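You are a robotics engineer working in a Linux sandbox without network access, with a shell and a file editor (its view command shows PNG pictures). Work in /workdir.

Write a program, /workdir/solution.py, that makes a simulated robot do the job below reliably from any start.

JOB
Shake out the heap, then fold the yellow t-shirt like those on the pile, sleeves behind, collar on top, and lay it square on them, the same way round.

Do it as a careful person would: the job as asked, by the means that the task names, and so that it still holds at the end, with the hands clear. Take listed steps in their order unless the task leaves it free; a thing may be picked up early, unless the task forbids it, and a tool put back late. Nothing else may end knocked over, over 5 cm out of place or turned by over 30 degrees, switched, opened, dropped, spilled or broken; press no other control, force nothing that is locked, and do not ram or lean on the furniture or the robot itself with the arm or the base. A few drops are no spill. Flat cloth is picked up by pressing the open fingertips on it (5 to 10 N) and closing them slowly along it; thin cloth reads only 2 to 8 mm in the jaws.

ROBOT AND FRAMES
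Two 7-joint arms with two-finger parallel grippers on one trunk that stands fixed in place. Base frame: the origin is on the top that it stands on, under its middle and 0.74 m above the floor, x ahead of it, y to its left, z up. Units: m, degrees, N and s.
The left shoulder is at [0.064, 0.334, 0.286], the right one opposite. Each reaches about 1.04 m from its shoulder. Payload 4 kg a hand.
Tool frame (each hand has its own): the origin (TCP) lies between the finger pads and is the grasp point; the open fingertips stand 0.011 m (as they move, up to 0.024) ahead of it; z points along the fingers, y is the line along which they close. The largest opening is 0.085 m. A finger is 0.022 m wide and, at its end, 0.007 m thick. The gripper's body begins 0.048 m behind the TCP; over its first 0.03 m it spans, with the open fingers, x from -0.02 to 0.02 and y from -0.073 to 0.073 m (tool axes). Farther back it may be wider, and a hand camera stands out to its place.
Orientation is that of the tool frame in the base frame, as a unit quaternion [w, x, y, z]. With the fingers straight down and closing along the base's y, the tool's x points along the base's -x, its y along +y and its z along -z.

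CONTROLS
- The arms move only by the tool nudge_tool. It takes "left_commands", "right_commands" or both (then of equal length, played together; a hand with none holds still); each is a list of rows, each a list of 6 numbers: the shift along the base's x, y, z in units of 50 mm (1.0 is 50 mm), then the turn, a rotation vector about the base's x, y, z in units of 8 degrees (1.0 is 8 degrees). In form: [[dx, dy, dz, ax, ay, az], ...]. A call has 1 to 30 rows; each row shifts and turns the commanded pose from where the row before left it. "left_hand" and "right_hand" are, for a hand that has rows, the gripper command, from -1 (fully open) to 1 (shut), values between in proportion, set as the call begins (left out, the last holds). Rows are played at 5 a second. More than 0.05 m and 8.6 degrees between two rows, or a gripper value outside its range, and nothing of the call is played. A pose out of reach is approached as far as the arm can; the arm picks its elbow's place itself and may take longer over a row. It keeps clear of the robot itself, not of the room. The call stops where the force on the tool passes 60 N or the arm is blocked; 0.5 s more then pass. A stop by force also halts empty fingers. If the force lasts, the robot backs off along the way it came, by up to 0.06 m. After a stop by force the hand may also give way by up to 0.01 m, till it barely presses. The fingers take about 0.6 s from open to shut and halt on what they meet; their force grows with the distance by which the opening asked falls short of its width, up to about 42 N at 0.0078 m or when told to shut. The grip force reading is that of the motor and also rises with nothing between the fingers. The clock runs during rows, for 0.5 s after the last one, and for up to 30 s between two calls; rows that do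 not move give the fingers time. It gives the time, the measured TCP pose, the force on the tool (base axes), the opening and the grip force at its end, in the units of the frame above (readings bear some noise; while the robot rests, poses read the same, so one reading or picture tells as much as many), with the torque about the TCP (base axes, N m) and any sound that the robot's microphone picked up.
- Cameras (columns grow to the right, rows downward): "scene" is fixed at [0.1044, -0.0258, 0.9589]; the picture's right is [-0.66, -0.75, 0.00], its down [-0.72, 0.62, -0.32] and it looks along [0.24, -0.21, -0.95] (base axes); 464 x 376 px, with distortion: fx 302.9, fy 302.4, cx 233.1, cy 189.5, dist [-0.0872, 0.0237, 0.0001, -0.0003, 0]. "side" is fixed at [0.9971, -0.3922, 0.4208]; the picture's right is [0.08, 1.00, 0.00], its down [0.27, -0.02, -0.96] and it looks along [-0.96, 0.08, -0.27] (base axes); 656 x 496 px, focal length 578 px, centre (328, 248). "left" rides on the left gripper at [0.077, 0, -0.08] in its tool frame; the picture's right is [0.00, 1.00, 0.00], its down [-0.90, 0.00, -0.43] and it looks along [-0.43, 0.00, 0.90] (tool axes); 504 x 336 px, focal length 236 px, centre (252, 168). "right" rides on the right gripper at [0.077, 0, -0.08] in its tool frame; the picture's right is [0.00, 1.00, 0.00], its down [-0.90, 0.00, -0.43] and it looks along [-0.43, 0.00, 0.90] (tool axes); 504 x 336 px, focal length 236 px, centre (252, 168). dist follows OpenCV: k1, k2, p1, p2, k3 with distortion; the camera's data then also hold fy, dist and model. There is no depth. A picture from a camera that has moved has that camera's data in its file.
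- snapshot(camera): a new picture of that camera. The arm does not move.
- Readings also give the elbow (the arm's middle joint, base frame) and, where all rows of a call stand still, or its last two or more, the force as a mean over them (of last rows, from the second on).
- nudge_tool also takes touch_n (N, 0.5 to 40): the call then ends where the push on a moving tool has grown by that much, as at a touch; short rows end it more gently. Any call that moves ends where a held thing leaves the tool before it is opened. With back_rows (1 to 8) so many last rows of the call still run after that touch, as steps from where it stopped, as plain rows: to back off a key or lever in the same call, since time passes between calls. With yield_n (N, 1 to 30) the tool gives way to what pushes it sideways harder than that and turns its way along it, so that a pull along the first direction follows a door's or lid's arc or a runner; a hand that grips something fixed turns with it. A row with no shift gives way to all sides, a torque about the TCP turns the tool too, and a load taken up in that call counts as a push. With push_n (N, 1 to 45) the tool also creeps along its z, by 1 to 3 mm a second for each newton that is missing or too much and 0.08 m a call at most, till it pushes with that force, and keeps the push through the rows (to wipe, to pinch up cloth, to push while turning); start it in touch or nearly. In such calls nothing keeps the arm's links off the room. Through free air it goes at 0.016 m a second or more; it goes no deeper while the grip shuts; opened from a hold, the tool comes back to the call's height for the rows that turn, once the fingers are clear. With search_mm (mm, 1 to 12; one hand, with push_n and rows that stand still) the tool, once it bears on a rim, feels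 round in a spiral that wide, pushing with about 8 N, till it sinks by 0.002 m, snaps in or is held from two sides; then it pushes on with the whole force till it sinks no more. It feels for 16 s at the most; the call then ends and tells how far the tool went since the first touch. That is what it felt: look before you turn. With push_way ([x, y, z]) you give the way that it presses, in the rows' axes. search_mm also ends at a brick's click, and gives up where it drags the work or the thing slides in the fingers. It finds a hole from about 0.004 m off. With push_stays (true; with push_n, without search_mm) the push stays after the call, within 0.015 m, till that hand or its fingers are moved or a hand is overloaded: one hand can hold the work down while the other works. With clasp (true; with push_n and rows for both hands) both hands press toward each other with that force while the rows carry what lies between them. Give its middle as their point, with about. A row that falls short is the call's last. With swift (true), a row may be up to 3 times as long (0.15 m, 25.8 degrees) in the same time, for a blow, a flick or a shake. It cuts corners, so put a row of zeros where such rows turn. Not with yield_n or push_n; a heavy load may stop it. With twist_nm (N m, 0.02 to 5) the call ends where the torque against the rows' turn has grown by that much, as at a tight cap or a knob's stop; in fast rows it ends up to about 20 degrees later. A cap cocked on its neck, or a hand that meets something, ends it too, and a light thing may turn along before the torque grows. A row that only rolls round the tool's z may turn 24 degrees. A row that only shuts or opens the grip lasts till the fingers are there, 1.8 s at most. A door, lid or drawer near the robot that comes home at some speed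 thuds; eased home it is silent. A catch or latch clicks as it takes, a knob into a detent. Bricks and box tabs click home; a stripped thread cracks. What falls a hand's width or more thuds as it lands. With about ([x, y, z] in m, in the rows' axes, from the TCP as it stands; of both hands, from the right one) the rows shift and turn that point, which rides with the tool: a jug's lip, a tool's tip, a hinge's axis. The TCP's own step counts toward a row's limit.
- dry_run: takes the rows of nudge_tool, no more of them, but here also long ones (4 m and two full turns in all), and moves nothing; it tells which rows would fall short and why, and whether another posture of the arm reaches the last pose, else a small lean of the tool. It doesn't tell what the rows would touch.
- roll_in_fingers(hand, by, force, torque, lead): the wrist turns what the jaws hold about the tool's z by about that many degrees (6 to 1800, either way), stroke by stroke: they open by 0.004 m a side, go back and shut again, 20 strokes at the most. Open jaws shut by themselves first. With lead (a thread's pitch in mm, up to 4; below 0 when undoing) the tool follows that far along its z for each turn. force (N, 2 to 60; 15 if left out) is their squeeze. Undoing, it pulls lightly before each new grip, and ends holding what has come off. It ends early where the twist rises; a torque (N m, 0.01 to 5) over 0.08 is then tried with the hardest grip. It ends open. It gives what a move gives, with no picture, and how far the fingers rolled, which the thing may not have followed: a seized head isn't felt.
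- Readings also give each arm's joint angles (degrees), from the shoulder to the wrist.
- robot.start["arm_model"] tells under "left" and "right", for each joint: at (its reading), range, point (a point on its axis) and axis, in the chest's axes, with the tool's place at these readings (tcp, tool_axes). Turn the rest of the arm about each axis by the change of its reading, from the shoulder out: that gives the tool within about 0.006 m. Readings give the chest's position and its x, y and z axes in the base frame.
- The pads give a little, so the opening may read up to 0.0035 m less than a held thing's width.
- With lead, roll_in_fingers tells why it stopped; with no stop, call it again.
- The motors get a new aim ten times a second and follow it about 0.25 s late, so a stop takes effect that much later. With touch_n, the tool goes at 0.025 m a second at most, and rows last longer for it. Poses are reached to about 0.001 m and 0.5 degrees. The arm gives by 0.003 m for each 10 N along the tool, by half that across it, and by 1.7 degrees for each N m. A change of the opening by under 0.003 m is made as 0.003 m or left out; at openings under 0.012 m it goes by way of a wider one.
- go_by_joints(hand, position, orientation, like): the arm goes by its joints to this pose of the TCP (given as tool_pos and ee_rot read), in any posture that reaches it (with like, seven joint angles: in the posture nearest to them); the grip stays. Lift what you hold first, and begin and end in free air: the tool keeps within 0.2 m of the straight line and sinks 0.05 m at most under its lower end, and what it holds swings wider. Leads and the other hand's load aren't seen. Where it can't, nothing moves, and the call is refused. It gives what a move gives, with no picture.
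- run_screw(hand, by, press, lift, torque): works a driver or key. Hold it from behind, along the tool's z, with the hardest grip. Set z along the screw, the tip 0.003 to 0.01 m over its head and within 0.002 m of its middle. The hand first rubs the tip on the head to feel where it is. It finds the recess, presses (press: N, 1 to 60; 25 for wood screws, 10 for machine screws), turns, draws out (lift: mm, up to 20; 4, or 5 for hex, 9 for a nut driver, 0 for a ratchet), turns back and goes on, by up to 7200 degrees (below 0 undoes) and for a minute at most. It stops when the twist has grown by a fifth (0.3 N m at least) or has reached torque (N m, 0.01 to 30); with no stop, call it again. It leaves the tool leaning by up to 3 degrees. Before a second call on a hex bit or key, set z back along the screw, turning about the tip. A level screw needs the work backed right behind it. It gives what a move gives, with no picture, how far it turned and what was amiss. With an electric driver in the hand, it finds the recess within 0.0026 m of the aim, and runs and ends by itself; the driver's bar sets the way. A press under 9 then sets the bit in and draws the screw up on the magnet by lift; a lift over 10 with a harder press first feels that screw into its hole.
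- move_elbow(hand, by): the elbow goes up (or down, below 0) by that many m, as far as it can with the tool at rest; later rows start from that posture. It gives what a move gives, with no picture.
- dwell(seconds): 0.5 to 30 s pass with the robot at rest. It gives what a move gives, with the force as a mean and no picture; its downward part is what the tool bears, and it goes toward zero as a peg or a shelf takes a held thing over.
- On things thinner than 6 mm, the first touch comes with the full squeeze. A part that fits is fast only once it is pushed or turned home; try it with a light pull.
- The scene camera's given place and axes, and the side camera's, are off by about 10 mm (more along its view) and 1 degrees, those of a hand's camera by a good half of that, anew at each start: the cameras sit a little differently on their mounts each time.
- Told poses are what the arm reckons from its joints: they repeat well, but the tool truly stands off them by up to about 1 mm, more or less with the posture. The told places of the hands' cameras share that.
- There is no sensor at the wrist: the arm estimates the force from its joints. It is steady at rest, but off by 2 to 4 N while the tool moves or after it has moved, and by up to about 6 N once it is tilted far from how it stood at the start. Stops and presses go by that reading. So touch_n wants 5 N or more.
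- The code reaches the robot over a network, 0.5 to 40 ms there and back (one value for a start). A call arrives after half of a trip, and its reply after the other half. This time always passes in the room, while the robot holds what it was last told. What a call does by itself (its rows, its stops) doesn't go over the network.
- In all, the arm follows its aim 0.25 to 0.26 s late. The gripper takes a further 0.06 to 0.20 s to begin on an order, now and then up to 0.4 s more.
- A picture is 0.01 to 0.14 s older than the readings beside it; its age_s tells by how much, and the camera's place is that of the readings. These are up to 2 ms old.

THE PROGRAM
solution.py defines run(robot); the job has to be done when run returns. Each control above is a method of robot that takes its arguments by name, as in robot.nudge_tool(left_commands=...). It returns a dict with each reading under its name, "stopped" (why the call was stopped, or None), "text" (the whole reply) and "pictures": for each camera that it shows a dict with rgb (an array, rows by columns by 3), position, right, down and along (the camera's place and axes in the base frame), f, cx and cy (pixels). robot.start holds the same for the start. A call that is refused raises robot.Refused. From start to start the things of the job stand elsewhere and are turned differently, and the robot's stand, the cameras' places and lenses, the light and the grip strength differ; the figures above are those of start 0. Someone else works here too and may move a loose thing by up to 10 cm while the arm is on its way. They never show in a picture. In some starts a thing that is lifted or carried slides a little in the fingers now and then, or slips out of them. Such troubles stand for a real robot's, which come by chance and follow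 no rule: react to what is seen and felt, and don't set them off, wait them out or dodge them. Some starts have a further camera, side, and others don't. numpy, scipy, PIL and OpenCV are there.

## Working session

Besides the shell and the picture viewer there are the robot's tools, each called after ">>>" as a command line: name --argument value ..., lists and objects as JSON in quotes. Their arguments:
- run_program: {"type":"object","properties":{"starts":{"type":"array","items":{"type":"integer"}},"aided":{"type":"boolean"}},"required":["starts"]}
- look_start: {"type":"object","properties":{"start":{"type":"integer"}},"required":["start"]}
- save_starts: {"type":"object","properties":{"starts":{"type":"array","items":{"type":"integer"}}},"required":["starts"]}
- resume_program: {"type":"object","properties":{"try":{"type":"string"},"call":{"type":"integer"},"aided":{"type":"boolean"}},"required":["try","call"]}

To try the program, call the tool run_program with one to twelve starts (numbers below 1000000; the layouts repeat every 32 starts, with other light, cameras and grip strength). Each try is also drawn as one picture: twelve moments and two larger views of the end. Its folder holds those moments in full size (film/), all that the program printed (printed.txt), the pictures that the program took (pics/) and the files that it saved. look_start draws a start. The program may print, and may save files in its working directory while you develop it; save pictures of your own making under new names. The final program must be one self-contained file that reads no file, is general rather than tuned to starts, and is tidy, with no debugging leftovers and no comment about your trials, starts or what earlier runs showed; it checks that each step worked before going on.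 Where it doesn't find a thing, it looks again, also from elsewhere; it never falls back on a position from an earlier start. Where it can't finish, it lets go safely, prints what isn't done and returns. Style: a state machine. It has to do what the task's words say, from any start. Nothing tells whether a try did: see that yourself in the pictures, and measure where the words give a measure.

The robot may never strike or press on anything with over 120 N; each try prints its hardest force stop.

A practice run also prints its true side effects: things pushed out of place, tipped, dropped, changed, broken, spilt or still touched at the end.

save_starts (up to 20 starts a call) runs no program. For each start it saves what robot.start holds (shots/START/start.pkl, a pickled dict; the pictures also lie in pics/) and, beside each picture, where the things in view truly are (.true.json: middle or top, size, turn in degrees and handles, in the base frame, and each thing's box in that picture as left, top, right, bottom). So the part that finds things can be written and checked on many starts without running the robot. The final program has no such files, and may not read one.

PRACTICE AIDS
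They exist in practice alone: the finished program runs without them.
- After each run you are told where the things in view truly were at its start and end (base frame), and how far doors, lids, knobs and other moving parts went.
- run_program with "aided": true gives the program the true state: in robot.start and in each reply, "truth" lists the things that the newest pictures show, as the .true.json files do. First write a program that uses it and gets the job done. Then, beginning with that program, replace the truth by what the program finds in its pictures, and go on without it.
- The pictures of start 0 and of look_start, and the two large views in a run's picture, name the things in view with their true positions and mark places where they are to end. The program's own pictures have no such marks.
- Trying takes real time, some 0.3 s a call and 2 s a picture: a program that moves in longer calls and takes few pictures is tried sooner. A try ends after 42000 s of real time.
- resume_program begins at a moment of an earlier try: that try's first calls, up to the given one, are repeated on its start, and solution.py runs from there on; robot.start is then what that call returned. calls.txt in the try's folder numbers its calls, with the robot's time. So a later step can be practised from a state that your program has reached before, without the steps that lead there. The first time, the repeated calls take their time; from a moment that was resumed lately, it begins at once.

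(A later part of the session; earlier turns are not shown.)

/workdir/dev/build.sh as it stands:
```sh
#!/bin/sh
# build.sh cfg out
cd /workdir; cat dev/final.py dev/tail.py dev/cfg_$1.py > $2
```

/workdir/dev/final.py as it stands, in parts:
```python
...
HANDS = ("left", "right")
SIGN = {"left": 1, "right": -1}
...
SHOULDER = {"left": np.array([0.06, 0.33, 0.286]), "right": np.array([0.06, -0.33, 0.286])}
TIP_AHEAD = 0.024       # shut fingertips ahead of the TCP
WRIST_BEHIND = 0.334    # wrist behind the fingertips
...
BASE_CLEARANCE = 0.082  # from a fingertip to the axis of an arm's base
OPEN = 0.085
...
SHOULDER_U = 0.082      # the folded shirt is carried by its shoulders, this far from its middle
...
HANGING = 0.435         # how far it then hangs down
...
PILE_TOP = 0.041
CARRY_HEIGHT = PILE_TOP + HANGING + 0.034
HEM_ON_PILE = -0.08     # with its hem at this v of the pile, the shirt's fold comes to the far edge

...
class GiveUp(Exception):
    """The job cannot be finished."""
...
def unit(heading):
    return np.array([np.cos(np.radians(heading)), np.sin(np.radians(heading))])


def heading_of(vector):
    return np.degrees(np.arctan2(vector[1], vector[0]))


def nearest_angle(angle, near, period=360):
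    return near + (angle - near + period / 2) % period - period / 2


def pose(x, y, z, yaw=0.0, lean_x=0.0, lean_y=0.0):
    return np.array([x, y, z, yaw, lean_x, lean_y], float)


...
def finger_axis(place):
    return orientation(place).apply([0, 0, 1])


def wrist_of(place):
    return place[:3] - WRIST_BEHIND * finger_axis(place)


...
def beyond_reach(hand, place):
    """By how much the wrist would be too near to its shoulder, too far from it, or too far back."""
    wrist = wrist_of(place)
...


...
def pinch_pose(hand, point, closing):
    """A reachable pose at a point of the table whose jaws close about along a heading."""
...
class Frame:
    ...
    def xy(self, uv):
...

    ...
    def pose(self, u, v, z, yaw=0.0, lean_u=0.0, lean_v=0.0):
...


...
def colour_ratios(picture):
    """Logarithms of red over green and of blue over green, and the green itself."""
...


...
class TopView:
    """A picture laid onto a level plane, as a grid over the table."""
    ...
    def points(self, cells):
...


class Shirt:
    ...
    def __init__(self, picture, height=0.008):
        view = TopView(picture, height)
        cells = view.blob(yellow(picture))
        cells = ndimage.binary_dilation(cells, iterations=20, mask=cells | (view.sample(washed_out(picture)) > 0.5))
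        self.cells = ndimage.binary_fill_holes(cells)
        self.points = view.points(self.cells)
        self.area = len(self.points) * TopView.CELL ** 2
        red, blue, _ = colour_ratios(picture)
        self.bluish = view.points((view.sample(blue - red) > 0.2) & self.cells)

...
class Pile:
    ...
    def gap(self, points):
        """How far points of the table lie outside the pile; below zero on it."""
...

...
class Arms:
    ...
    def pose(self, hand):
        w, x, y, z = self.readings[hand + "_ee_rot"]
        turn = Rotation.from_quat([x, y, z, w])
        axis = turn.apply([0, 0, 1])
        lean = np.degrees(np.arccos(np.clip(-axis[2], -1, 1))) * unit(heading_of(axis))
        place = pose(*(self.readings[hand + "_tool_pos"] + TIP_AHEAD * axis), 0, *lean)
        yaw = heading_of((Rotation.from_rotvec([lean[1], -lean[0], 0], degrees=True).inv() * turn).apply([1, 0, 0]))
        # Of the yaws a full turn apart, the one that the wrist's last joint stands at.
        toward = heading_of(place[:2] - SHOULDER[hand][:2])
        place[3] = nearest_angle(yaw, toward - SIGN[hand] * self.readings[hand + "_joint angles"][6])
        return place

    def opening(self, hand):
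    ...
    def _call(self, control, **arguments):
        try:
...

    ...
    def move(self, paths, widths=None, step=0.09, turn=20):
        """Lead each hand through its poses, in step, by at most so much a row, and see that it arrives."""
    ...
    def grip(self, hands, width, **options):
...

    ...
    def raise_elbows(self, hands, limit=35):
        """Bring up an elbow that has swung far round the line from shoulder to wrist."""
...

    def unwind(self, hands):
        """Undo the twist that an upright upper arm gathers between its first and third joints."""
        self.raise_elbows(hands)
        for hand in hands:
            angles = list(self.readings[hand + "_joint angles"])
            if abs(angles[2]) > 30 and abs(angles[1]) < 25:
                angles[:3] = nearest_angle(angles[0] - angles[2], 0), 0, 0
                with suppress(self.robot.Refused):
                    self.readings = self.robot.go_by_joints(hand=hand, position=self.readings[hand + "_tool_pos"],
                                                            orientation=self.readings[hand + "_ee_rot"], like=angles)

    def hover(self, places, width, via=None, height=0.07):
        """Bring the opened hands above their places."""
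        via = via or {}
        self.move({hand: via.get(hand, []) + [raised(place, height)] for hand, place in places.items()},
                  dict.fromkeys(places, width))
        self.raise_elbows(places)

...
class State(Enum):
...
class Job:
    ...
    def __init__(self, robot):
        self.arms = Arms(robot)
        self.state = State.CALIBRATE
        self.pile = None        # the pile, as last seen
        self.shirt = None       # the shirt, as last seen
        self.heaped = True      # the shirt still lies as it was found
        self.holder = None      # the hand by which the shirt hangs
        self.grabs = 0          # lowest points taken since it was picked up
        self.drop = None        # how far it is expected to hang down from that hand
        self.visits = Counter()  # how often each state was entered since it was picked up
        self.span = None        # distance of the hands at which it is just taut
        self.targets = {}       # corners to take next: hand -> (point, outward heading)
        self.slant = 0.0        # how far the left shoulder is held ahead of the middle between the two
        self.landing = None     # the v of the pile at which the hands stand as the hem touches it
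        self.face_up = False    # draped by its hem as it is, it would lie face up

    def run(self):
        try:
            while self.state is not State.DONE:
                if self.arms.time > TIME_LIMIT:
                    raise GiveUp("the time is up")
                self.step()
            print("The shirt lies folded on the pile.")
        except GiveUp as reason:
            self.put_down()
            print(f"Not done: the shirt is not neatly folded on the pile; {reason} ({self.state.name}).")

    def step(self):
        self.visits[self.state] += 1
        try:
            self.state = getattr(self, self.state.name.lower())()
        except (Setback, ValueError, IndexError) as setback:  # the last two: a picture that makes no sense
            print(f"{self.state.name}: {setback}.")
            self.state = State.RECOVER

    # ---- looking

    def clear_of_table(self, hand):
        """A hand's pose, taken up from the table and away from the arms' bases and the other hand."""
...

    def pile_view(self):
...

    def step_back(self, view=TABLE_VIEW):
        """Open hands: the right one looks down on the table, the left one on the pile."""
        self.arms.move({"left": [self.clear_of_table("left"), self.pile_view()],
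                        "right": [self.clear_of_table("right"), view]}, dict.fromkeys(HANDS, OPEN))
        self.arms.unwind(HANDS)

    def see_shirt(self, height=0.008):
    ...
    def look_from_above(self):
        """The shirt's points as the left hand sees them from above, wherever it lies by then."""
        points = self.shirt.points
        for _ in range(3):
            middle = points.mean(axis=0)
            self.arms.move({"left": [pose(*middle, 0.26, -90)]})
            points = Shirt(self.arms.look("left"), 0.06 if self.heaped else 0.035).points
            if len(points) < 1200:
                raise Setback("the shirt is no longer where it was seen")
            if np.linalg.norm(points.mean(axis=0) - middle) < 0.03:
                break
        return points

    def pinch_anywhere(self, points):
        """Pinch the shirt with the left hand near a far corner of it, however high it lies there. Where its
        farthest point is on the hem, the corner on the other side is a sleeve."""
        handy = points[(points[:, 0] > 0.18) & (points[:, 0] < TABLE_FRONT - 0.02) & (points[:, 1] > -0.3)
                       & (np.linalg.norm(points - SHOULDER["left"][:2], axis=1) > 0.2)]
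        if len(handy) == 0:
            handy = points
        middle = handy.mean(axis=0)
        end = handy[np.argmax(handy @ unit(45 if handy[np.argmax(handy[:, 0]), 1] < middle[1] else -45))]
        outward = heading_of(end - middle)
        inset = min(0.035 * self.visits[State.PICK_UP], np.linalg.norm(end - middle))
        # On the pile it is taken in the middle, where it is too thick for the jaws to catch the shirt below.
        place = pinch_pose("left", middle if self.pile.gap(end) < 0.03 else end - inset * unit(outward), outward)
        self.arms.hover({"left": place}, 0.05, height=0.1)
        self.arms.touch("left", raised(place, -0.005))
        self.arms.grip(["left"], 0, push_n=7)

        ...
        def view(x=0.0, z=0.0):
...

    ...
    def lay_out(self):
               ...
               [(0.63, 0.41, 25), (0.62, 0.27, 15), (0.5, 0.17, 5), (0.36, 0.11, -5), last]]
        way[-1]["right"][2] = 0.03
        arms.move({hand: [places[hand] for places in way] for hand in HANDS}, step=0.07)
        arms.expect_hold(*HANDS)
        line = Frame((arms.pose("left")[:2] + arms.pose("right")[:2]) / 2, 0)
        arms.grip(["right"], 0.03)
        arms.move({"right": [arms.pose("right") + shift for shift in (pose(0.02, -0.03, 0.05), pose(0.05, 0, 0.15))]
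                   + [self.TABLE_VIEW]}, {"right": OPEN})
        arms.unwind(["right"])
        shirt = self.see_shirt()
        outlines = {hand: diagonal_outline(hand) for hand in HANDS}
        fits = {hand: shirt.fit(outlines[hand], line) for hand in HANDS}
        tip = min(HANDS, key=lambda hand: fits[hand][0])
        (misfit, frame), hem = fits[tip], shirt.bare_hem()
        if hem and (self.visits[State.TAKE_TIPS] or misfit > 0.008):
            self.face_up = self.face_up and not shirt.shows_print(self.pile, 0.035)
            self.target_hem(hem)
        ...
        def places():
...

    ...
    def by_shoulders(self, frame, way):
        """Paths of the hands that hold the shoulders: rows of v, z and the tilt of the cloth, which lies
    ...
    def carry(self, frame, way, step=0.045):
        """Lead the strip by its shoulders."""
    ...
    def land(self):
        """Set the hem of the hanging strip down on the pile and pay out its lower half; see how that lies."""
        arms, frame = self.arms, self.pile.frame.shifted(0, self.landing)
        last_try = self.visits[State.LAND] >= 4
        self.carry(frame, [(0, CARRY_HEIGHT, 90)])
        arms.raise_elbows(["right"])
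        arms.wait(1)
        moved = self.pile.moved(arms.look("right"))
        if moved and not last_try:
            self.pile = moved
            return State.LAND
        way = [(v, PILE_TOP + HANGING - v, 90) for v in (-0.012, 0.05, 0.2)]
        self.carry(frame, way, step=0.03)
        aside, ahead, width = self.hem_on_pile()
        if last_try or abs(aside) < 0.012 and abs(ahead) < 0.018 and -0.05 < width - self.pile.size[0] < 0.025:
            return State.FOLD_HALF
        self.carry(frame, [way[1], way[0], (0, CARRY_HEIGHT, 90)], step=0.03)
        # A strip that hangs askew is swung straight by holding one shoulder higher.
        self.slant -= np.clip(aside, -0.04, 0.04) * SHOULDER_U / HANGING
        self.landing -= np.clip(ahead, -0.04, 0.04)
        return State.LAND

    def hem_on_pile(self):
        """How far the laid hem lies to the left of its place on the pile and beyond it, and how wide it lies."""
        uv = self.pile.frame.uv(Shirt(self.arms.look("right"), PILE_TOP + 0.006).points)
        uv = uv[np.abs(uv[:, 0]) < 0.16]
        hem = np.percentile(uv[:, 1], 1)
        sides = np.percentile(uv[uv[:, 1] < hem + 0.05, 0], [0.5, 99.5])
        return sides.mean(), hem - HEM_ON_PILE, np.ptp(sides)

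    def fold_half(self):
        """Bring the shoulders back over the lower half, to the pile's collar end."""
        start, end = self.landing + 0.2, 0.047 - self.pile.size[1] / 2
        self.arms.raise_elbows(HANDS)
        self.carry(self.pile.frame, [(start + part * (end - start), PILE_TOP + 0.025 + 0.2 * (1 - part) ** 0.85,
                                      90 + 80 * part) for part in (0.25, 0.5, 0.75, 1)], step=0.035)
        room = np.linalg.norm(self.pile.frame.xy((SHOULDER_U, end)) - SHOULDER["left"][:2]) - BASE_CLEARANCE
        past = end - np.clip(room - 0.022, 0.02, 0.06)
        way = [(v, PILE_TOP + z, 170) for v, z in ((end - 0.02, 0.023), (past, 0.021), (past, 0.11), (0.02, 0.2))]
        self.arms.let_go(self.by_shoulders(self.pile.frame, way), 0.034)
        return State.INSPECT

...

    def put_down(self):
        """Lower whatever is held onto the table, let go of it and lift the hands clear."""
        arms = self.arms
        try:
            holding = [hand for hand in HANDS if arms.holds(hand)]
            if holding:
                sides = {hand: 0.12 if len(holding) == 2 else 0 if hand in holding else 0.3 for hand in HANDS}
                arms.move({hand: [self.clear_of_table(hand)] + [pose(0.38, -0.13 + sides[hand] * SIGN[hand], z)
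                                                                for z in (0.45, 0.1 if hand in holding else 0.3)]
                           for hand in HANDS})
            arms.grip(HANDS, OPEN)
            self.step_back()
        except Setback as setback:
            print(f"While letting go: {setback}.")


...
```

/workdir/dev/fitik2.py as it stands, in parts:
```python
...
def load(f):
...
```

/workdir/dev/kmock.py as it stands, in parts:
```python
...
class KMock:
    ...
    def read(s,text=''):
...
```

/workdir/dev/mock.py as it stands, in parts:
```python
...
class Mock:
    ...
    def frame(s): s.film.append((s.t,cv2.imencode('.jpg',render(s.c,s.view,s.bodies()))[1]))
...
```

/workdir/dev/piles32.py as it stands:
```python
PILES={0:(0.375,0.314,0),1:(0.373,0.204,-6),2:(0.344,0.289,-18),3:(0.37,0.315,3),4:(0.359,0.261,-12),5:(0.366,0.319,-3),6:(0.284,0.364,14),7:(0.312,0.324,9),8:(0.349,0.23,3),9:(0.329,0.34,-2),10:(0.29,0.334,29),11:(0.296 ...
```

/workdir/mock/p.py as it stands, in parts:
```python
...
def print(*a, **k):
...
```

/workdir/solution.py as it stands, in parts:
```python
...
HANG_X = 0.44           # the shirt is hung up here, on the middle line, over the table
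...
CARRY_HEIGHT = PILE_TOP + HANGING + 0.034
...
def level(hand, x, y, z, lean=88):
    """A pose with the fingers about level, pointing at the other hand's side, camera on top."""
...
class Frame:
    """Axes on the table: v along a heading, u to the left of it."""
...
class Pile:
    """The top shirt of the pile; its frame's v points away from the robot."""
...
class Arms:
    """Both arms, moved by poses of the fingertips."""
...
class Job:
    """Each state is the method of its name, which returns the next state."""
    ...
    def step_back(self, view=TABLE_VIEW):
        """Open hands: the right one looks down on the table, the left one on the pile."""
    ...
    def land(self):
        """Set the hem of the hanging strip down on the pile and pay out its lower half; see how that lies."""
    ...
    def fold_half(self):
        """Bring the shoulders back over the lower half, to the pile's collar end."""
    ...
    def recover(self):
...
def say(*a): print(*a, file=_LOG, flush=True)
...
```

```bash
cd /workdir; cp dev/final.py dev/final_v8.py; python3 - <<'EOF'
s=open('/workdir/dev/final.py').read()
def rep(a,b,n=1):
    global s
    assert s.count(a)==n,(s.count(a),a)
    s=s.replace(a,b)
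rep('''        # Of the yaws a full turn apart, the one that the wrist's last joint stands at.
        toward = heading_of(place[:2] - SHOULDER[hand][:2])
        place[3] = nearest_angle(yaw, toward - SIGN[hand] * self.readings[hand + "_joint angles"][6])
        return place
''','''        # Of the yaws a full turn apart, the one that the rolls of forearm and wrist come to.
        toward, angles = heading_of(place[:2] - SHOULDER[hand][:2]), self.angles(hand)
        place[3] = nearest_angle(yaw, toward - SIGN[hand] * (angles[4] + angles[6]))
        return place

    def angles(self, hand):
        return list(self.readings[hand + "_joint angles"])
''')
rep('''        axis = turn.apply([0, 0, 1])
        lean = np.degrees(np.arccos(np.clip(-axis[2], -1, 1))) * unit(heading_of(axis))
''','''        axis = turn.apply([0, 0, 1])
        lean = lean_of(axis)
''')
rep('''def wrist_of(place):''','''def lean_of(axis):
    return np.degrees(np.arccos(np.clip(-axis[2], -1, 1))) * unit(heading_of(axis))


def wrist_of(place):''')
a=s.index('    def unwind(self, hands):'); b=s.index('    def hover(self')
s=s[:a]+'''    def by_joints(self, hand, place, **options):
        x, y, z, w = orientation(place).as_quat()
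        self._call(self.robot.go_by_joints, hand=hand, position=(place[:3] - TIP_AHEAD * finger_axis(place)).tolist(),
                   orientation=[w, x, y, z], **options)

    def unwind(self, places):
        """Bring the arms, whose hands stand high and free at some places, back to their plain posture."""
        self.raise_elbows(places)
        for hand, place in places.items():
            angles = self.angles(hand)
            with suppress(Setback):
                # An upright upper arm gathers twist between the first and the third joint.
                if abs(angles[2]) > 15 and abs(angles[1]) < 25:
                    self.by_joints(hand, place, like=[nearest_angle(angles[0] - angles[2], 0), 0, 0] + angles[3:])
                if angles[5] < 0:
                    self.turn_wrist_over(hand, place)

    def turn_wrist_over(self, hand, place):
        """A wrist that is bent the wrong way can be turned over while the hand is in line with the forearm."""
        wrist = wrist_of(place)
        forearm = wrist - self.readings[hand + "_elbow"]
        forearm /= np.linalg.norm(forearm)
        straight = pose(*(wrist + WRIST_BEHIND * forearm), self.pose(hand)[3], *lean_of(forearm))
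        self.move({hand: [straight]}, step=0.06)
        self.by_joints(hand, straight, like=self.angles(hand)[:4] + [0, 0, 0])
        self.move({hand: [place]}, step=0.06)

'''+s[b:]
rep('''        self.arms.move({"left": [self.clear_of_table("left"), self.pile_view()],
                        "right": [self.clear_of_table("right"), view]}, dict.fromkeys(HANDS, OPEN))
        self.arms.unwind(HANDS)
''','''        views = {"left": self.pile_view(), "right": view}
        self.arms.move({hand: [self.clear_of_table(hand), views[hand]] for hand in HANDS}, dict.fromkeys(HANDS, OPEN))
        self.arms.unwind(views)
''')
rep('arms.unwind(["right"])','arms.unwind({"right": self.TABLE_VIEW})')
# pick-up well inside the cloth
rep('''        self.area = len(self.points) * TopView.CELL ** 2
        red, blue, _ = colour_ratios(picture)
        self.bluish''','''        self.inner = view.points(ndimage.distance_transform_edt(self.cells) * TopView.CELL > 0.016)
        self.area = len(self.points) * TopView.CELL ** 2
        red, blue, _ = colour_ratios(picture)
        self.bluish''')
rep('''        """The shirt's points as the left hand sees them from above, wherever it lies by then."""''',
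    '''        """Points well inside the shirt as the left hand sees it from above, wherever it lies by then."""''')
rep('''0.06 if self.heaped else 0.035).points
            if len(points) < 1200:''','''0.06 if self.heaped else 0.035).inner
            if len(points) < 400:''')
rep('''        inset = min(0.035 * self.visits[State.PICK_UP], np.linalg.norm(end - middle))
        # On the pile it is taken in the middle, where it is too thick for the jaws to catch the shirt below.
        place = pinch_pose("left", middle if self.pile.gap(end) < 0.03 else end - inset * unit(outward), outward)
''','''        inset = min(0.035 * self.visits[State.PICK_UP] - 0.025, np.linalg.norm(end - middle))
        # On the pile it is taken in the middle, where it is too thick for the jaws to catch the shirt below.
        aim = middle if self.pile.gap(end) < 0.03 else end - inset * unit(outward)
        place = pinch_pose("left", handy[np.argmin(np.linalg.norm(handy - aim, axis=1))], outward)
''')
# pay-out within reach
rep('''        way = [(v, PILE_TOP + HANGING - v, 90) for v in (-0.012, 0.05, 0.2)]
        self.carry(frame, way, step=0.03)
''','''        way = self.pay_out(frame)
        self.carry(frame, way, step=0.03)
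''')
rep('''    def hem_on_pile(self):''','''    def pay_out(self, frame):
        """The way of the shoulders as the lower half is laid, kept within the right hand's reach."""
        def beyond(row):
            return beyond_reach("right", self.by_shoulders(frame, [row])["right"][0])

        way = []
        for laid in (-0.012, 0.05, 0.14, 0.2):
            rows = [(laid - short, PILE_TOP + HANGING - laid, 90) for short in np.arange(0, 0.07, 0.01)]
            way.append(next((row for row in rows if beyond(row) < 0.02), rows[-1]))
        return way

    def hem_on_pile(self):''')
rep('HEM_ON_PILE = -0.08     #','HEM_ON_PILE = -0.076    #')
rep('0.047 - self.pile.size[1] / 2','0.04 - self.pile.size[1] / 2')
rep('''        room = np.linalg.norm(self.pile.frame.xy((SHOULDER_U, end)) - SHOULDER["left"][:2]) - BASE_CLEARANCE
''','''        # The left hand's fingers and the right hand's camera keep clear of the left arm's base.
        nearest = self.pile.frame.xy([(SHOULDER_U, end), (-0.04, end - 0.03)])
        room = np.linalg.norm(nearest - SHOULDER["left"][:2], axis=1).min() - BASE_CLEARANCE
''')
# escalation
rep('''        self.face_up = False    # draped''','''        self.setbacks = 0       # how many there were since a step last worked
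        self.face_up = False    # draped''')
rep('''                    raise GiveUp("the time is up")
''','''                    raise GiveUp("the time is up")
                if self.setbacks > 8:
                    raise GiveUp("the arms get no farther")
''')
rep('''        try:
            self.state = getattr(self, self.state.name.lower())()
        except (Setback, ValueError, IndexError) as setback:  # the last two: a picture that makes no sense
            print(f"{self.state.name}: {setback}.")
            self.state = State.RECOVER
''','''        try:
            following = getattr(self, self.state.name.lower())()
            if self.state is not State.RECOVER:
                self.setbacks = 0
            self.state = following
        except (Setback, ValueError, IndexError) as setback:  # the last two: a picture that makes no sense
            print(f"{self.state.name}: {setback}.")
            self.state, self.setbacks = State.RECOVER, self.setbacks + 1
''')
rep('''        arms.raise_elbows(HANDS)
        if not any(map(arms.holds, HANDS)):
''','''        arms.raise_elbows(HANDS)
        if self.setbacks > 1:
            return self.start_afresh()
        if not any(map(arms.holds, HANDS)):
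''')
rep('''    def put_down(self):''','''    def start_afresh(self):
        """The arms may stand at the limits of their joints: let them find other postures, and lay the shirt down."""
        arms = self.arms
        if all(map(arms.holds, HANDS)):
            arms.grip(["right"], 0.03)
        for hand in HANDS:
            with suppress(Setback):
                arms.move({hand: [self.clear_of_table(hand)]})
            with suppress(Setback):
                arms.by_joints(hand, pose(0.42, 0.22 * SIGN[hand] - 0.1, 0.45))
        self.put_down()
        return State.SURVEY

    def put_down(self):''')
open('/workdir/dev/final.py','w').write(s)
EOF
awk 'length>120' dev/final.py; python3 -c "import sys; sys.path.insert(0,'dev'); import final"; ls shots | tr '\n' ' '
```

```text
0 1 10 11 12 13 14 15 16 17 18 19 2 20 21 22 23 24 25 26 27 28 29 3 30 31 4 5 6 7 8 9 
```

```bash
cd /workdir; python3 - <<'EOF'
import pickle,sys; sys.path.insert(0,'dev')
from piles32 import PILES
key={i:round(float(pickle.load(open(f'shots/{i}/start.pkl','rb'))['pictures']['scene']['position'][0]),4) for i in range(8)}
print(key)
open('dev/cfg_exp.py','w').write('KEY=%r\nPILES=%r\n'%(key,[tuple(PILES[i][:3]) for i in range(32)])+'''
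def WATCH(state, k): return False
def HALT(job): return True
def J(a, h): return [round(v) for v in a.readings[h + '_joint angles']]
def flip(job):
    a = job.arms
    a.move({'right': [pose(0.45, -0.35, 0.4)]})
    a.move({'left': [pose(0.25, 0.0, 0.3), pose(0.16, -0.114, 0.2, 1, -12, -35)]})
    print('fold end', J(a, 'left'))
    a.by_joints('left', pose(0.15, -0.114, 0.17, 1, -12, -35), like=[16, 41, -64, 132, -110, -25, 49]); print('set', J(a, 'left'))
def SETUP(job):
    a = job.arms
    n = min(KEY, key=lambda k: abs(KEY[k] - a.robot.start['pictures']['scene']['position'][0]))
    job.step_back(); print(n, 'view', J(a, 'left'), J(a, 'right'))
    if n in (0, 1):
        for x, y in ((0.32, 0.25), (0.41, 0.36), (0.3, 0.2)) if n == 0 else ():
            job.pile = Pile(Frame((x, y), 0), np.array([0.215, 0.244]))
            flip(job); t = a.time
            try: job.step_back()
            except Setback as e: print('SETBACK', e)
            print('after', J(a, 'left'), np.round(a.pose('left'), 2).tolist(), 'dt', a.time - t)
        if n == 1:
            for k, path in enumerate(([level('left', HANG_X, 0, 0.59), level('left', HANG_X, 0.15, 0.57), level('left', HANG_X, 0.17, 0.28, 98)], [pose(0.45, 0.05, 0.3, 100), pose(0.48, 0, 0.15, 114, -6, -6)])):
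                flip(job); a.move({'left': [pose(0.3, 0.249, 0.336, 0, 11)]}); print('flipped', J(a, 'left'))
                if k == 0: a.move({'right': [level('right', HANG_X, -0.17, 0.28, 98)]})
                try: a.move({'left': path})
                except Setback as e: print('SETBACK', e)
                print('stuck', J(a, 'left')); t = a.time
                job.setbacks = 2
                try: print(job.recover())
                except Setback as e: print('SETBACK', e)
                print('after', J(a, 'left'), J(a, 'right'), np.round(a.pose('left'), 2).tolist(), 'dt', a.time - t)
        return
    Arms.expect_hold = lambda *a: None; Pile.moved = lambda *a: None; Arms.look = lambda *a: None
    Job.hem_on_pile = lambda s: (0, 0, 0.213)
    order = [27, 10, 23, 31, 28, 14, 24, 16, 20, 6, 26, 21, 11, 15, 17, 7, 9, 2, 13, 19, 30, 8, 0, 1, 3, 4, 5, 12, 18, 22, 25, 29]
    for i in order[n - 2::6]:
        x, y, h = PILES[i]; job.pile = Pile(Frame((x, y), h), np.array([0.215, 0.244])); job.slant = -0.002; job.landing = -0.025 if i in (10, 28) else -0.041
        grip = Frame((0.49, -0.08), -4); job.state = State.TAKE_SHOULDERS; say('PILE', i)
        try:
            job.step_back(job.STRIP_VIEW)
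            a.hover({k: p[0] for k, p in job.by_shoulders(grip, [(0, 0.05, 0)]).items()}, 0.05, job.by_shoulders(grip, [(0, 0.22, 30)]))
            a.grip(HANDS, 0.004)
            job.carry(grip, [(-0.05, 0.15, 60), (-0.11, 0.3, 80), (-0.14, 0.42, 90), (-0.14, CARRY_HEIGHT, 90)])
            job.state = State.LAND; job.land(); j4 = J(a, 'right')[3]
            job.state = State.FOLD_HALF; job.fold_half()
            job.state = State.INSPECT; job.step_back()
            print(i, 'ok j4', j4, J(a, 'left'))
        except Setback as e:
            print(i, 'SETBACK', job.state.name, e)
            a.move({k: [job.clear_of_table(k)] for k in HANDS})
''')
EOF
sh dev/build.sh exp solution.py
```

```text
{0: 0.1044, 1: 0.0175, 2: 0.0923, 3: -0.0944, 4: 0.0666, 5: 0.0393, 6: 0.079, 7: 0.1107}
```

>>> run_program --starts '[0,1,2,3,4,5,6,7]' --aided true

```text
start 0: the program ran to its end; ended at 132 s after 33 calls; force stops 0; side effects: none; picture: runs/027_start0/film.png
truly, at the start (base frame, m): yellow t-shirt middle [0.324, -0.142, 0.035], its own corners (two of the hem, then the upper outer ends) [[0.243, -0.138, 0.002], [0.319, -0.119, 0.001], [0.341, -0.24, 0.001], [0.263, -0.069, 0.003]], the middle of its top edge [0.415, -0.195, 0.002], 17% lying open; blue plug middle [0.345, -0.614, 0.006], turned 90.0 degrees; red plug middle [0.307, -0.626, 0.006], turned 90.0 degrees; yellow plug middle [0.269, -0.614, 0.006], turned 90.0 degrees; brown plug middle [0.231, -0.626, 0.006], turned 90.0 degrees; green plug middle [0.193, -0.602, 0.006], turned 90.0 degrees
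truly, at the end (base frame, m): yellow t-shirt middle [0.324, -0.142, 0.035], its own corners (two of the hem, then the upper outer ends) [[0.243, -0.138, 0.002], [0.319, -0.119, 0.001], [0.341, -0.24, 0.001], [0.263, -0.069, 0.003]], the middle of its top edge [0.415, -0.195, 0.002], 17% lying open; folded blue t-shirt middle [0.375, 0.314, 0.031], turned 90.0 degrees; folded green t-shirt middle [0.367, 0.311, 0.01], turned 87.0 degrees
0 view [21, -15, 3, 110, 4, 74, -19] [34, 6, -1, 70, 3, 99, -34]
fold end [19, 18, -46, 124, -38, 22, -29]
set [6, 41, -79, 127, -118, -20, 54]
after [78, -23, 33, 112, -160, -81, 131] [0.3, 0.25, 0.34, 0.23, 10.33, -0.21] dt 27.8
fold end [175, -38, 93, 126, -137, -24, 73]
set [6, 41, -79, 127, -117, -19, 54]
after [90, -31, 59, 105, -148, -83, 146] [0.39, 0.36, 0.34, -0.23, 11.25, 0.09] dt 26.400000000000006
fold end [175, -39, 92, 127, -133, -24, 70]
set [6, 41, -78, 127, -118, -19, 54]
after [80, -17, 30, 110, -163, -78, 127] [0.3, 0.2, 0.34, 0.0, 11.02, -0.34] dt 25.0
halted at CALIBRATE

start 1: the program ran to its end; ended at 130 s after 43 calls; force stops 0; side effects: none; picture: runs/027_start1/film.png
truly, at the start (base frame, m): yellow t-shirt middle [0.325, -0.164, 0.037], its own corners (two of the hem, then the upper outer ends) [[0.337, -0.232, 0.002], [0.307, -0.187, 0.002], [0.315, -0.054, 0.001], [0.388, -0.178, 0.005]], the middle of its top edge [0.332, -0.13, 0.058], 16% lying open; blue plug middle [0.345, -0.614, 0.006], turned 90.0 degrees; red plug middle [0.307, -0.626, 0.006], turned 90.0 degrees; yellow plug middle [0.269, -0.614, 0.006], turned 90.0 degrees; brown plug middle [0.231, -0.626, 0.006], turned 90.0 degrees; green plug middle [0.193, -0.602, 0.006], turned 90.0 degrees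; folded blue t-shirt middle [0.373, 0.204, 0.031], turned 84.0 degrees
truly, at the end (base frame, m): yellow t-shirt middle [0.325, -0.164, 0.037], its own corners (two of the hem, then the upper outer ends) [[0.337, -0.232, 0.002], [0.307, -0.187, 0.002], [0.315, -0.054, 0.001], [0.388, -0.178, 0.005]], the middle of its top edge [0.332, -0.13, 0.058], 16% lying open; folded blue t-shirt middle [0.373, 0.204, 0.031], turned 84.0 degrees; folded green t-shirt middle [0.364, 0.206, 0.01], turned 82.0 degrees
1 view [24, -15, 5, 110, 5, 74, -20] [30, 7, -6, 70, 4, 100, -34]
fold end [21, 18, -44, 124, -41, 23, -26]
set [6, 41, -78, 127, -118, -20, 54]
flipped [-48, 45, -136, 110, -139, -102, 92]
SETBACK a hand did not get where it was sent
stuck [-18, 92, -175, 97, -106, -86, 176]
State.SURVEY
after [76, -23, 36, 111, -159, -79, 138] [33, 6, -1, 70, 3, 99, -34] [0.32, 0.27, 0.34, -0.46, 10.91, -0.16] dt 46.3
fold end [175, -38, 93, 126, -139, -25, 74]
set [6, 41, -78, 127, -119, -20, 55]
flipped [-47, 45, -136, 110, -139, -103, 92]
stuck [5, 51, -58, 76, -146, -73, 5]
State.SURVEY
after [74, -23, 36, 111, -160, -79, 137] [28, 6, -7, 70, 4, 99, -34] [0.32, 0.27, 0.34, 0.12, 11.14, -0.22] dt 38.79999999999998
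halted at CALIBRATE

start 2: the program ran to its end; ended at 273 s after 95 calls; force stops 0; side effects: none; picture: runs/027_start2/film.png
truly, at the start (base frame, m): yellow t-shirt middle [0.325, -0.164, 0.037], its own corners (two of the hem, then the upper outer ends) [[0.337, -0.232, 0.002], [0.307, -0.188, 0.002], [0.315, -0.054, 0.001], [0.388, -0.178, 0.005]], the middle of its top edge [0.331, -0.13, 0.058], 16% lying open; blue plug middle [0.345, -0.614, 0.006], turned 90.0 degrees; red plug middle [0.307, -0.626, 0.006], turned 90.0 degrees; yellow plug middle [0.269, -0.614, 0.006], turned 90.0 degrees; brown plug middle [0.231, -0.626, 0.006], turned 90.0 degrees; green plug middle [0.193, -0.602, 0.006], turned 90.0 degrees
truly, at the end (base frame, m): yellow t-shirt middle [0.325, -0.164, 0.037], its own corners (two of the hem, then the upper outer ends) [[0.337, -0.232, 0.002], [0.307, -0.188, 0.002], [0.315, -0.054, 0.001], [0.388, -0.178, 0.005]], the middle of its top edge [0.331, -0.13, 0.058], 16% lying open; folded blue t-shirt middle [0.344, 0.289, 0.031], turned 72.0 degrees; folded green t-shirt middle [0.334, 0.288, 0.01], turned 69.0 degrees
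2 view [14, -15, -2, 110, 2, 74, -16] [32, 6, -3, 70, 3, 99, -34]
27 ok j4 51 [-16, -19, -6, 113, -4, 75, 10]
24 ok j4 72 [0, -18, -9, 112, -1, 75, -8]
11 ok j4 62 [7, -14, -20, 109, 0, 75, -26]
13 ok j4 45 [-2, -18, -8, 112, -2, 75, -5]
3 ok j4 39 [-21, -12, -18, 108, -5, 73, 4]
25 ok j4 38 [6, -8, -11, 105, 2, 72, -18]
halted at INSPECT

start 3: the program ran to its end; ended at 267 s after 99 calls; force stops 0; side effects: none; picture: runs/027_start3/film.png
truly, at the start (base frame, m): yellow t-shirt middle [0.305, -0.14, 0.037], its own corners (two of the hem, then the upper outer ends) [[0.293, -0.072, 0.002], [0.323, -0.117, 0.002], [0.315, -0.25, 0.001], [0.242, -0.126, 0.005]], the middle of its top edge [0.298, -0.174, 0.058], 16% lying open; blue plug middle [0.345, -0.614, 0.006], turned 90.0 degrees; red plug middle [0.307, -0.626, 0.006], turned 90.0 degrees; yellow plug middle [0.269, -0.614, 0.006], turned 90.0 degrees; brown plug middle [0.231, -0.626, 0.006], turned 90.0 degrees; green plug middle [0.193, -0.602, 0.006], turned 90.0 degrees
truly, at the end (base frame, m): yellow t-shirt middle [0.305, -0.14, 0.037], its own corners (two of the hem, then the upper outer ends) [[0.293, -0.072, 0.002], [0.323, -0.117, 0.002], [0.315, -0.25, 0.001], [0.242, -0.126, 0.005]], the middle of its top edge [0.298, -0.174, 0.058], 16% lying open; folded blue t-shirt middle [0.37, 0.315, 0.031], turned 93.0 degrees; folded green t-shirt middle [0.36, 0.308, 0.01], turned 90.0 degrees
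3 view [26, -15, 7, 110, 6, 74, -21] [32, 6, -2, 70, 3, 99, -34]
10 ok j4 25 [-16, -19, -9, 112, -4, 76, 8]
16 ok j4 76 [-3, -18, -14, 111, -2, 75, -11]
15 ok j4 64 [7, -14, -19, 109, 0, 75, -26]
19 ok j4 78 [11, -14, -16, 109, 1, 75, -26]
4 ok j4 64 [-10, -12, -20, 107, -3, 74, -10]
29 ok j4 38 [36, -10, 22, 106, 7, 72, -16]
halted at INSPECT

start 4: the program ran to its end; ended at 220 s after 79 calls; force stops 0; side effects: none; picture: runs/027_start4/film.png
truly, at the start (base frame, m): yellow t-shirt middle [0.305, -0.14, 0.037], its own corners (two of the hem, then the upper outer ends) [[0.293, -0.072, 0.002], [0.323, -0.117, 0.002], [0.315, -0.25, 0.001], [0.242, -0.126, 0.005]], the middle of its top edge [0.298, -0.174, 0.058], 16% lying open; blue plug middle [0.345, -0.614, 0.006], turned 90.0 degrees; red plug middle [0.307, -0.626, 0.006], turned 90.0 degrees; yellow plug middle [0.269, -0.614, 0.006], turned 90.0 degrees; brown plug middle [0.231, -0.626, 0.006], turned 90.0 degrees; green plug middle [0.193, -0.602, 0.006], turned 90.0 degrees
truly, at the end (base frame, m): yellow t-shirt middle [0.305, -0.14, 0.037], its own corners (two of the hem, then the upper outer ends) [[0.293, -0.072, 0.002], [0.323, -0.117, 0.002], [0.315, -0.25, 0.001], [0.242, -0.126, 0.005]], the middle of its top edge [0.298, -0.174, 0.058], 16% lying open; folded blue t-shirt middle [0.359, 0.261, 0.031], turned 78.0 degrees; folded green t-shirt middle [0.349, 0.264, 0.01], turned 76.0 degrees
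4 view [34, -16, 12, 110, 7, 75, -23] [35, 7, 0, 70, 3, 100, -34]
23 ok j4 37 [-25, -18, -7, 112, -6, 76, 19]
20 ok j4 36 [122, 25, 156, 113, -16, 81, 37]
17 ok j4 46 [138, 25, 154, 113, -14, 80, 19]
30 ok j4 39 [-28, -15, -20, 109, -7, 74, 10]
5 ok j4 41 [-23, -12, -18, 108, -5, 73, 5]
halted at INSPECT

start 5: the program ran to its end; ended at 224 s after 83 calls; force stops 0; side effects: none; picture: runs/027_start5/film.png
truly, at the start (base frame, m): yellow t-shirt middle [0.305, -0.14, 0.037], its own corners (two of the hem, then the upper outer ends) [[0.293, -0.072, 0.002], [0.323, -0.117, 0.002], [0.315, -0.25, 0.001], [0.242, -0.126, 0.005]], the middle of its top edge [0.298, -0.174, 0.058], 16% lying open; blue plug middle [0.345, -0.614, 0.006], turned 90.0 degrees; red plug middle [0.307, -0.626, 0.006], turned 90.0 degrees; yellow plug middle [0.269, -0.614, 0.006], turned 90.0 degrees; brown plug middle [0.231, -0.626, 0.006], turned 90.0 degrees; green plug middle [0.193, -0.602, 0.006], turned 90.0 degrees
truly, at the end (base frame, m): yellow t-shirt middle [0.305, -0.14, 0.037], its own corners (two of the hem, then the upper outer ends) [[0.293, -0.072, 0.002], [0.323, -0.117, 0.002], [0.315, -0.25, 0.001], [0.242, -0.126, 0.005]], the middle of its top edge [0.298, -0.174, 0.058], 16% lying open; folded blue t-shirt middle [0.366, 0.319, 0.031], turned 87.0 degrees; folded green t-shirt middle [0.357, 0.318, 0.01], turned 84.0 degrees
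5 view [28, -15, 8, 110, 6, 74, -21] [38, 6, 4, 70, 3, 99, -33]
31 ok j4 81 [1, -18, -10, 112, -1, 76, -10]
6 ok j4 40 [-37, -19, -16, 112, -10, 77, 23]
7 ok j4 40 [-7, -19, -5, 112, -2, 76, 2]
8 ok j4 50 [-3, -12, -21, 107, -1, 74, -18]
12 ok j4 40 [11, -5, -10, 103, 3, 72, -22]
halted at INSPECT

start 6: the program ran to its end; ended at 228 s after 80 calls; force stops 0; side effects: none; picture: runs/027_start6/film.png
truly, at the start (base frame, m): yellow t-shirt middle [0.305, -0.14, 0.037], its own corners (two of the hem, then the upper outer ends) [[0.293, -0.072, 0.002], [0.323, -0.117, 0.002], [0.315, -0.25, 0.001], [0.242, -0.126, 0.005]], the middle of its top edge [0.298, -0.174, 0.058], 16% lying open; blue plug middle [0.345, -0.614, 0.006], turned 90.0 degrees; red plug middle [0.307, -0.626, 0.006], turned 90.0 degrees; yellow plug middle [0.269, -0.614, 0.006], turned 90.0 degrees; brown plug middle [0.231, -0.626, 0.006], turned 90.0 degrees; green plug middle [0.193, -0.602, 0.006], turned 90.0 degrees
truly, at the end (base frame, m): yellow t-shirt middle [0.305, -0.14, 0.037], its own corners (two of the hem, then the upper outer ends) [[0.293, -0.072, 0.002], [0.323, -0.117, 0.002], [0.315, -0.25, 0.001], [0.242, -0.126, 0.005]], the middle of its top edge [0.298, -0.174, 0.058], 16% lying open; folded blue t-shirt middle [0.284, 0.364, 0.031], turned 104.0 degrees; folded green t-shirt middle [0.273, 0.351, 0.01], turned 101.0 degrees
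6 view [20, -15, 3, 110, 4, 74, -18] [26, 7, -10, 70, 4, 99, -35]
28 ok j4 25 [0, -17, -16, 111, -2, 75, -16]
26 ok j4 57 [-10, -18, -10, 112, -3, 75, 1]
9 ok j4 38 [-15, -18, -7, 112, -4, 75, 9]
0 ok j4 38 [-22, -11, -19, 107, -4, 73, 3]
18 ok j4 38 [9, -8, -11, 104, 2, 73, -20]
halted at INSPECT

start 7: the program ran to its end; ended at 224 s after 81 calls; force stops 0; side effects: none; picture: runs/027_start7/film.png
truly, at the start (base frame, m): yellow t-shirt middle [0.305, -0.14, 0.037], its own corners (two of the hem, then the upper outer ends) [[0.293, -0.072, 0.002], [0.323, -0.117, 0.002], [0.315, -0.25, 0.001], [0.242, -0.126, 0.005]], the middle of its top edge [0.298, -0.174, 0.058], 16% lying open; blue plug middle [0.345, -0.614, 0.006], turned 90.0 degrees; red plug middle [0.307, -0.626, 0.006], turned 90.0 degrees; yellow plug middle [0.269, -0.614, 0.006], turned 90.0 degrees; brown plug middle [0.231, -0.626, 0.006], turned 90.0 degrees; green plug middle [0.193, -0.602, 0.006], turned 90.0 degrees
truly, at the end (base frame, m): yellow t-shirt middle [0.305, -0.14, 0.037], its own corners (two of the hem, then the upper outer ends) [[0.293, -0.072, 0.002], [0.323, -0.117, 0.002], [0.315, -0.25, 0.001], [0.242, -0.126, 0.005]], the middle of its top edge [0.298, -0.174, 0.058], 16% lying open; folded blue t-shirt middle [0.312, 0.324, 0.031], turned 99.0 degrees; folded green t-shirt middle [0.3, 0.312, 0.01], turned 96.0 degrees
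7 view [8, -15, -6, 110, 1, 74, -14] [29, 7, -6, 70, 4, 100, -34]
14 SETBACK FOLD_HALF a hand did not get where it was sent
21 ok j4 61 [-14, -19, -20, 111, -6, 76, -5]
2 ok j4 70 [-18, -16, -20, 110, -5, 74, 0]
1 ok j4 62 [5, -7, -20, 104, 2, 73, -26]
22 ok j4 36 [9, -6, -6, 104, 2, 72, -15]
halted at INSPECT
```

```bash
cd /workdir; grep -v "^      r" runs/027_start0/log.txt | sed 's/, / /g' | cut -c1-170 | sed -n 1,50p; echo; grep -h "REFUSED\|SHORT\|^PILE" runs/027_start[2-7]/log.txt | cut -c1-100 | tr '\n' ';' | sed 's/PILE/\nPILE/g; s/   > _misses//g'
```

```text
1 CALIBRATE nudge 11 left_hand=-1 right_hand=-1 t 4.2 real 3 stop None
      l [0.32 0.27 0.336] [0 11 0] 0.0853 [-0.3 -0.2 0.7] [21 -15 3 110 4 74 -19] e [-0.04 0.37 0.69]
2 CALIBRATE joints 0  t 6.8 real 5 stop None
      l [0.32 0.27 0.336] [0 11 0] 0.0853 [-0.3 -0.3 0.9] [21 -15 3 110 4 74 -19] e [-0.04 0.37 0.69]
PRINT 0 view [21 -15 3 110 4 74 -19] [34 6 -1 70 3 99 -34]
3 CALIBRATE nudge 3  t 8.2 real 6 stop None
      l [0.32 0.27 0.336] [0 11 0] 0.0853 [-0.1 -0.3 0.9] [21 -15 3 110 4 74 -19] e [-0.04 0.37 0.69]
4 CALIBRATE nudge 6  t 10.8 real 9 stop None
      l [0.159 -0.114 0.2] [1 -12 -35] 0.0853 [1.9 0.1 0.6] [19 18 -46 124 -38 22 -29] e [0.18 0.29 0.69]
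PRINT fold end [19 18 -46 124 -38 22 -29]
5 CALIBRATE joints 0  t 15.8 real 13 stop None
      l [0.15 -0.115 0.17] [1 -12 -35] 0.0853 [2.0 1.6 -1.6] [6 41 -79 127 -118 -20 54] e [0.33 0.31 0.61]
PRINT set [6 41 -79 127 -118 -20 54]
6 CALIBRATE nudge 6 left_hand=-1 right_hand=-1 t 18.7 real 16 stop None
      l [0.3 0.25 0.336] [0 11 0] 0.0853 [0.0 -0.2 1.2] [-49 44 -136 110 -139 -102 93] e [0.24 0.56 0.59]
7 CALIBRATE elbow 0  t 22.0 real 19 stop None
      l [0.3 0.25 0.336] [0 11 0] 0.0853 [-1.5 1.5 -0.1] [-127 17 -156 111 -167 -76 148] e [-0.03 0.42 0.69]
8 CALIBRATE joints 0  t 31.4 real 28 stop None
      l [0.3 0.25 0.336] [0 11 0] 0.0853 [0.3 -0.6 0.8] [48 -18 15 112 -169 -76 145] e [-0.02 0.43 0.69]
9 CALIBRATE nudge 7  t 34.4 real 31 stop None
      l [0.511 0.061 0.638] [0 70 -49] 0.0853 [1.5 1.4 -2.3] [52 -18 18 112 -134 0 105] e [-0.02 0.44 0.69]
10 CALIBRATE joints 0  t 41.1 real 35 stop None
      l [0.51 0.061 0.639] [0 71 -49] 0.0853 [2.9 0.6 -2.3] [48 -18 15 112 -134 1 104] e [-0.02 0.43 0.69]
11 CALIBRATE nudge 7  t 43.6 real 37 stop None
      l [0.3 0.25 0.336] [0 10 0] 0.0853 [-0.7 -0.3 0.5] [78 -23 33 112 -160 -81 131] e [0.03 0.49 0.67]
PRINT after [78 -23 33 112 -160 -81 131] [0.3 0.25 0.34 0.23 10.33 -0.21] dt 27.8
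12 CALIBRATE nudge 3  t 45.5 real 39 stop None
      l [0.3 0.25 0.336] [0 10 0] 0.0853 [-0.1 -0.4 -0.2] [78 -23 33 112 -160 -81 131] e [0.03 0.49 0.68]
13 CALIBRATE nudge 5  t 52.9 real 44 stop None
      l [0.254 0.019 0.304] [0 1 0] 0.0853 [0.3 1.2 -1.0] [176 -25 92 96 -154 -84 94] e [0.23 0.33 0.67]
   > _misses SHORT 0.207 at 3 of 5
14 CALIBRATE nudge 9  t 55.5 real 47 stop None
      l [0.161 -0.111 0.202] [1 -12 -35] 0.0853 [2.3 2.0 -1.6] [175 -38 93 126 -137 -24 73] e [0.32 0.34 0.62]
PRINT fold end [175 -38 93 126 -137 -24 73]
15 CALIBRATE joints 0  t 63.8 real 53 stop None
      l [0.15 -0.114 0.17] [1 -12 -35] 0.0853 [1.1 2.0 -2.0] [6 41 -79 127 -117 -19 54] e [0.33 0.31 0.61]
PRINT set [6 41 -79 127 -117 -19 54]
16 CALIBRATE nudge 8 left_hand=-1 right_hand=-1 t 66.8 real 56 stop None
      l [0.391 0.36 0.335] [0 11 0] 0.0853 [-0.6 -0.1 0.0] [-59 54 -130 102 -128 -108 116] e [0.22 0.63 0.54]
17 CALIBRATE elbow 0  t 69.5 real 58 stop None
      l [0.39 0.359 0.335] [0 11 0] 0.0853 [-1.4 -1.1 0.0] [-104 15 -113 102 -164 -73 168] e [0.02 0.42 0.69]
18 CALIBRATE joints 0  t 78.2 real 65 stop None
      l [0.39 0.36 0.336] [0 11 0] 0.0853 [-0.5 0.5 0.8] [58 -13 51 105 -168 -73 171] e [0.02 0.41 0.7]
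19 CALIBRATE nudge 7  t 80.7 real 67 stop None
      l [0.654 0.306 0.629] [0 83 -14] 0.0853 [1.4 0.1 -2.3] [59 -14 52 105 -126 1 128] e [0.02 0.41 0.7]
20 CALIBRATE joints 0  t 87.8 real 72 stop None
      l [0.654 0.307 0.629] [0 83 -14] 0.0853 [1.1 -0.1 -0.3] [59 -14 52 105 -126 0 127] e [0.02 0.41 0.7]
21 CALIBRATE nudge 7  t 90.2 real 73 stop None
      l [0.389 0.36 0.336] [0 11 0] 0.0853 [0.2 1.2 -0.3] [90 -31 59 105 -148 -83 146] e [0.07 0.54 0.65]
PRINT after [90 -31 59 105 -148 -83 146] [0.39 0.36 0.34 -0.23 11.25 0.09] dt 26.400000000000006


PILE 27;
PILE 24;
PILE 11;
PILE 13;
PILE 3;
PILE 25;
PILE 10;
PILE 16;
PILE 15;
PILE 19;
PILE 4;
PILE 29;
PILE 23;
PILE 20;
PILE 17;
PILE 30;
PILE 5;
PILE 31;
PILE 6;
PILE 7;
PILE 8;
PILE 12;
PILE 28;
PILE 26;
PILE 9;
PILE 0;
PILE 18;
PILE 14; SHORT 0.233 at 3 of 7; SHORT 0.217 at 3 of 7;
PILE 21;
PILE 2;
PILE 1;
PILE 22;
```

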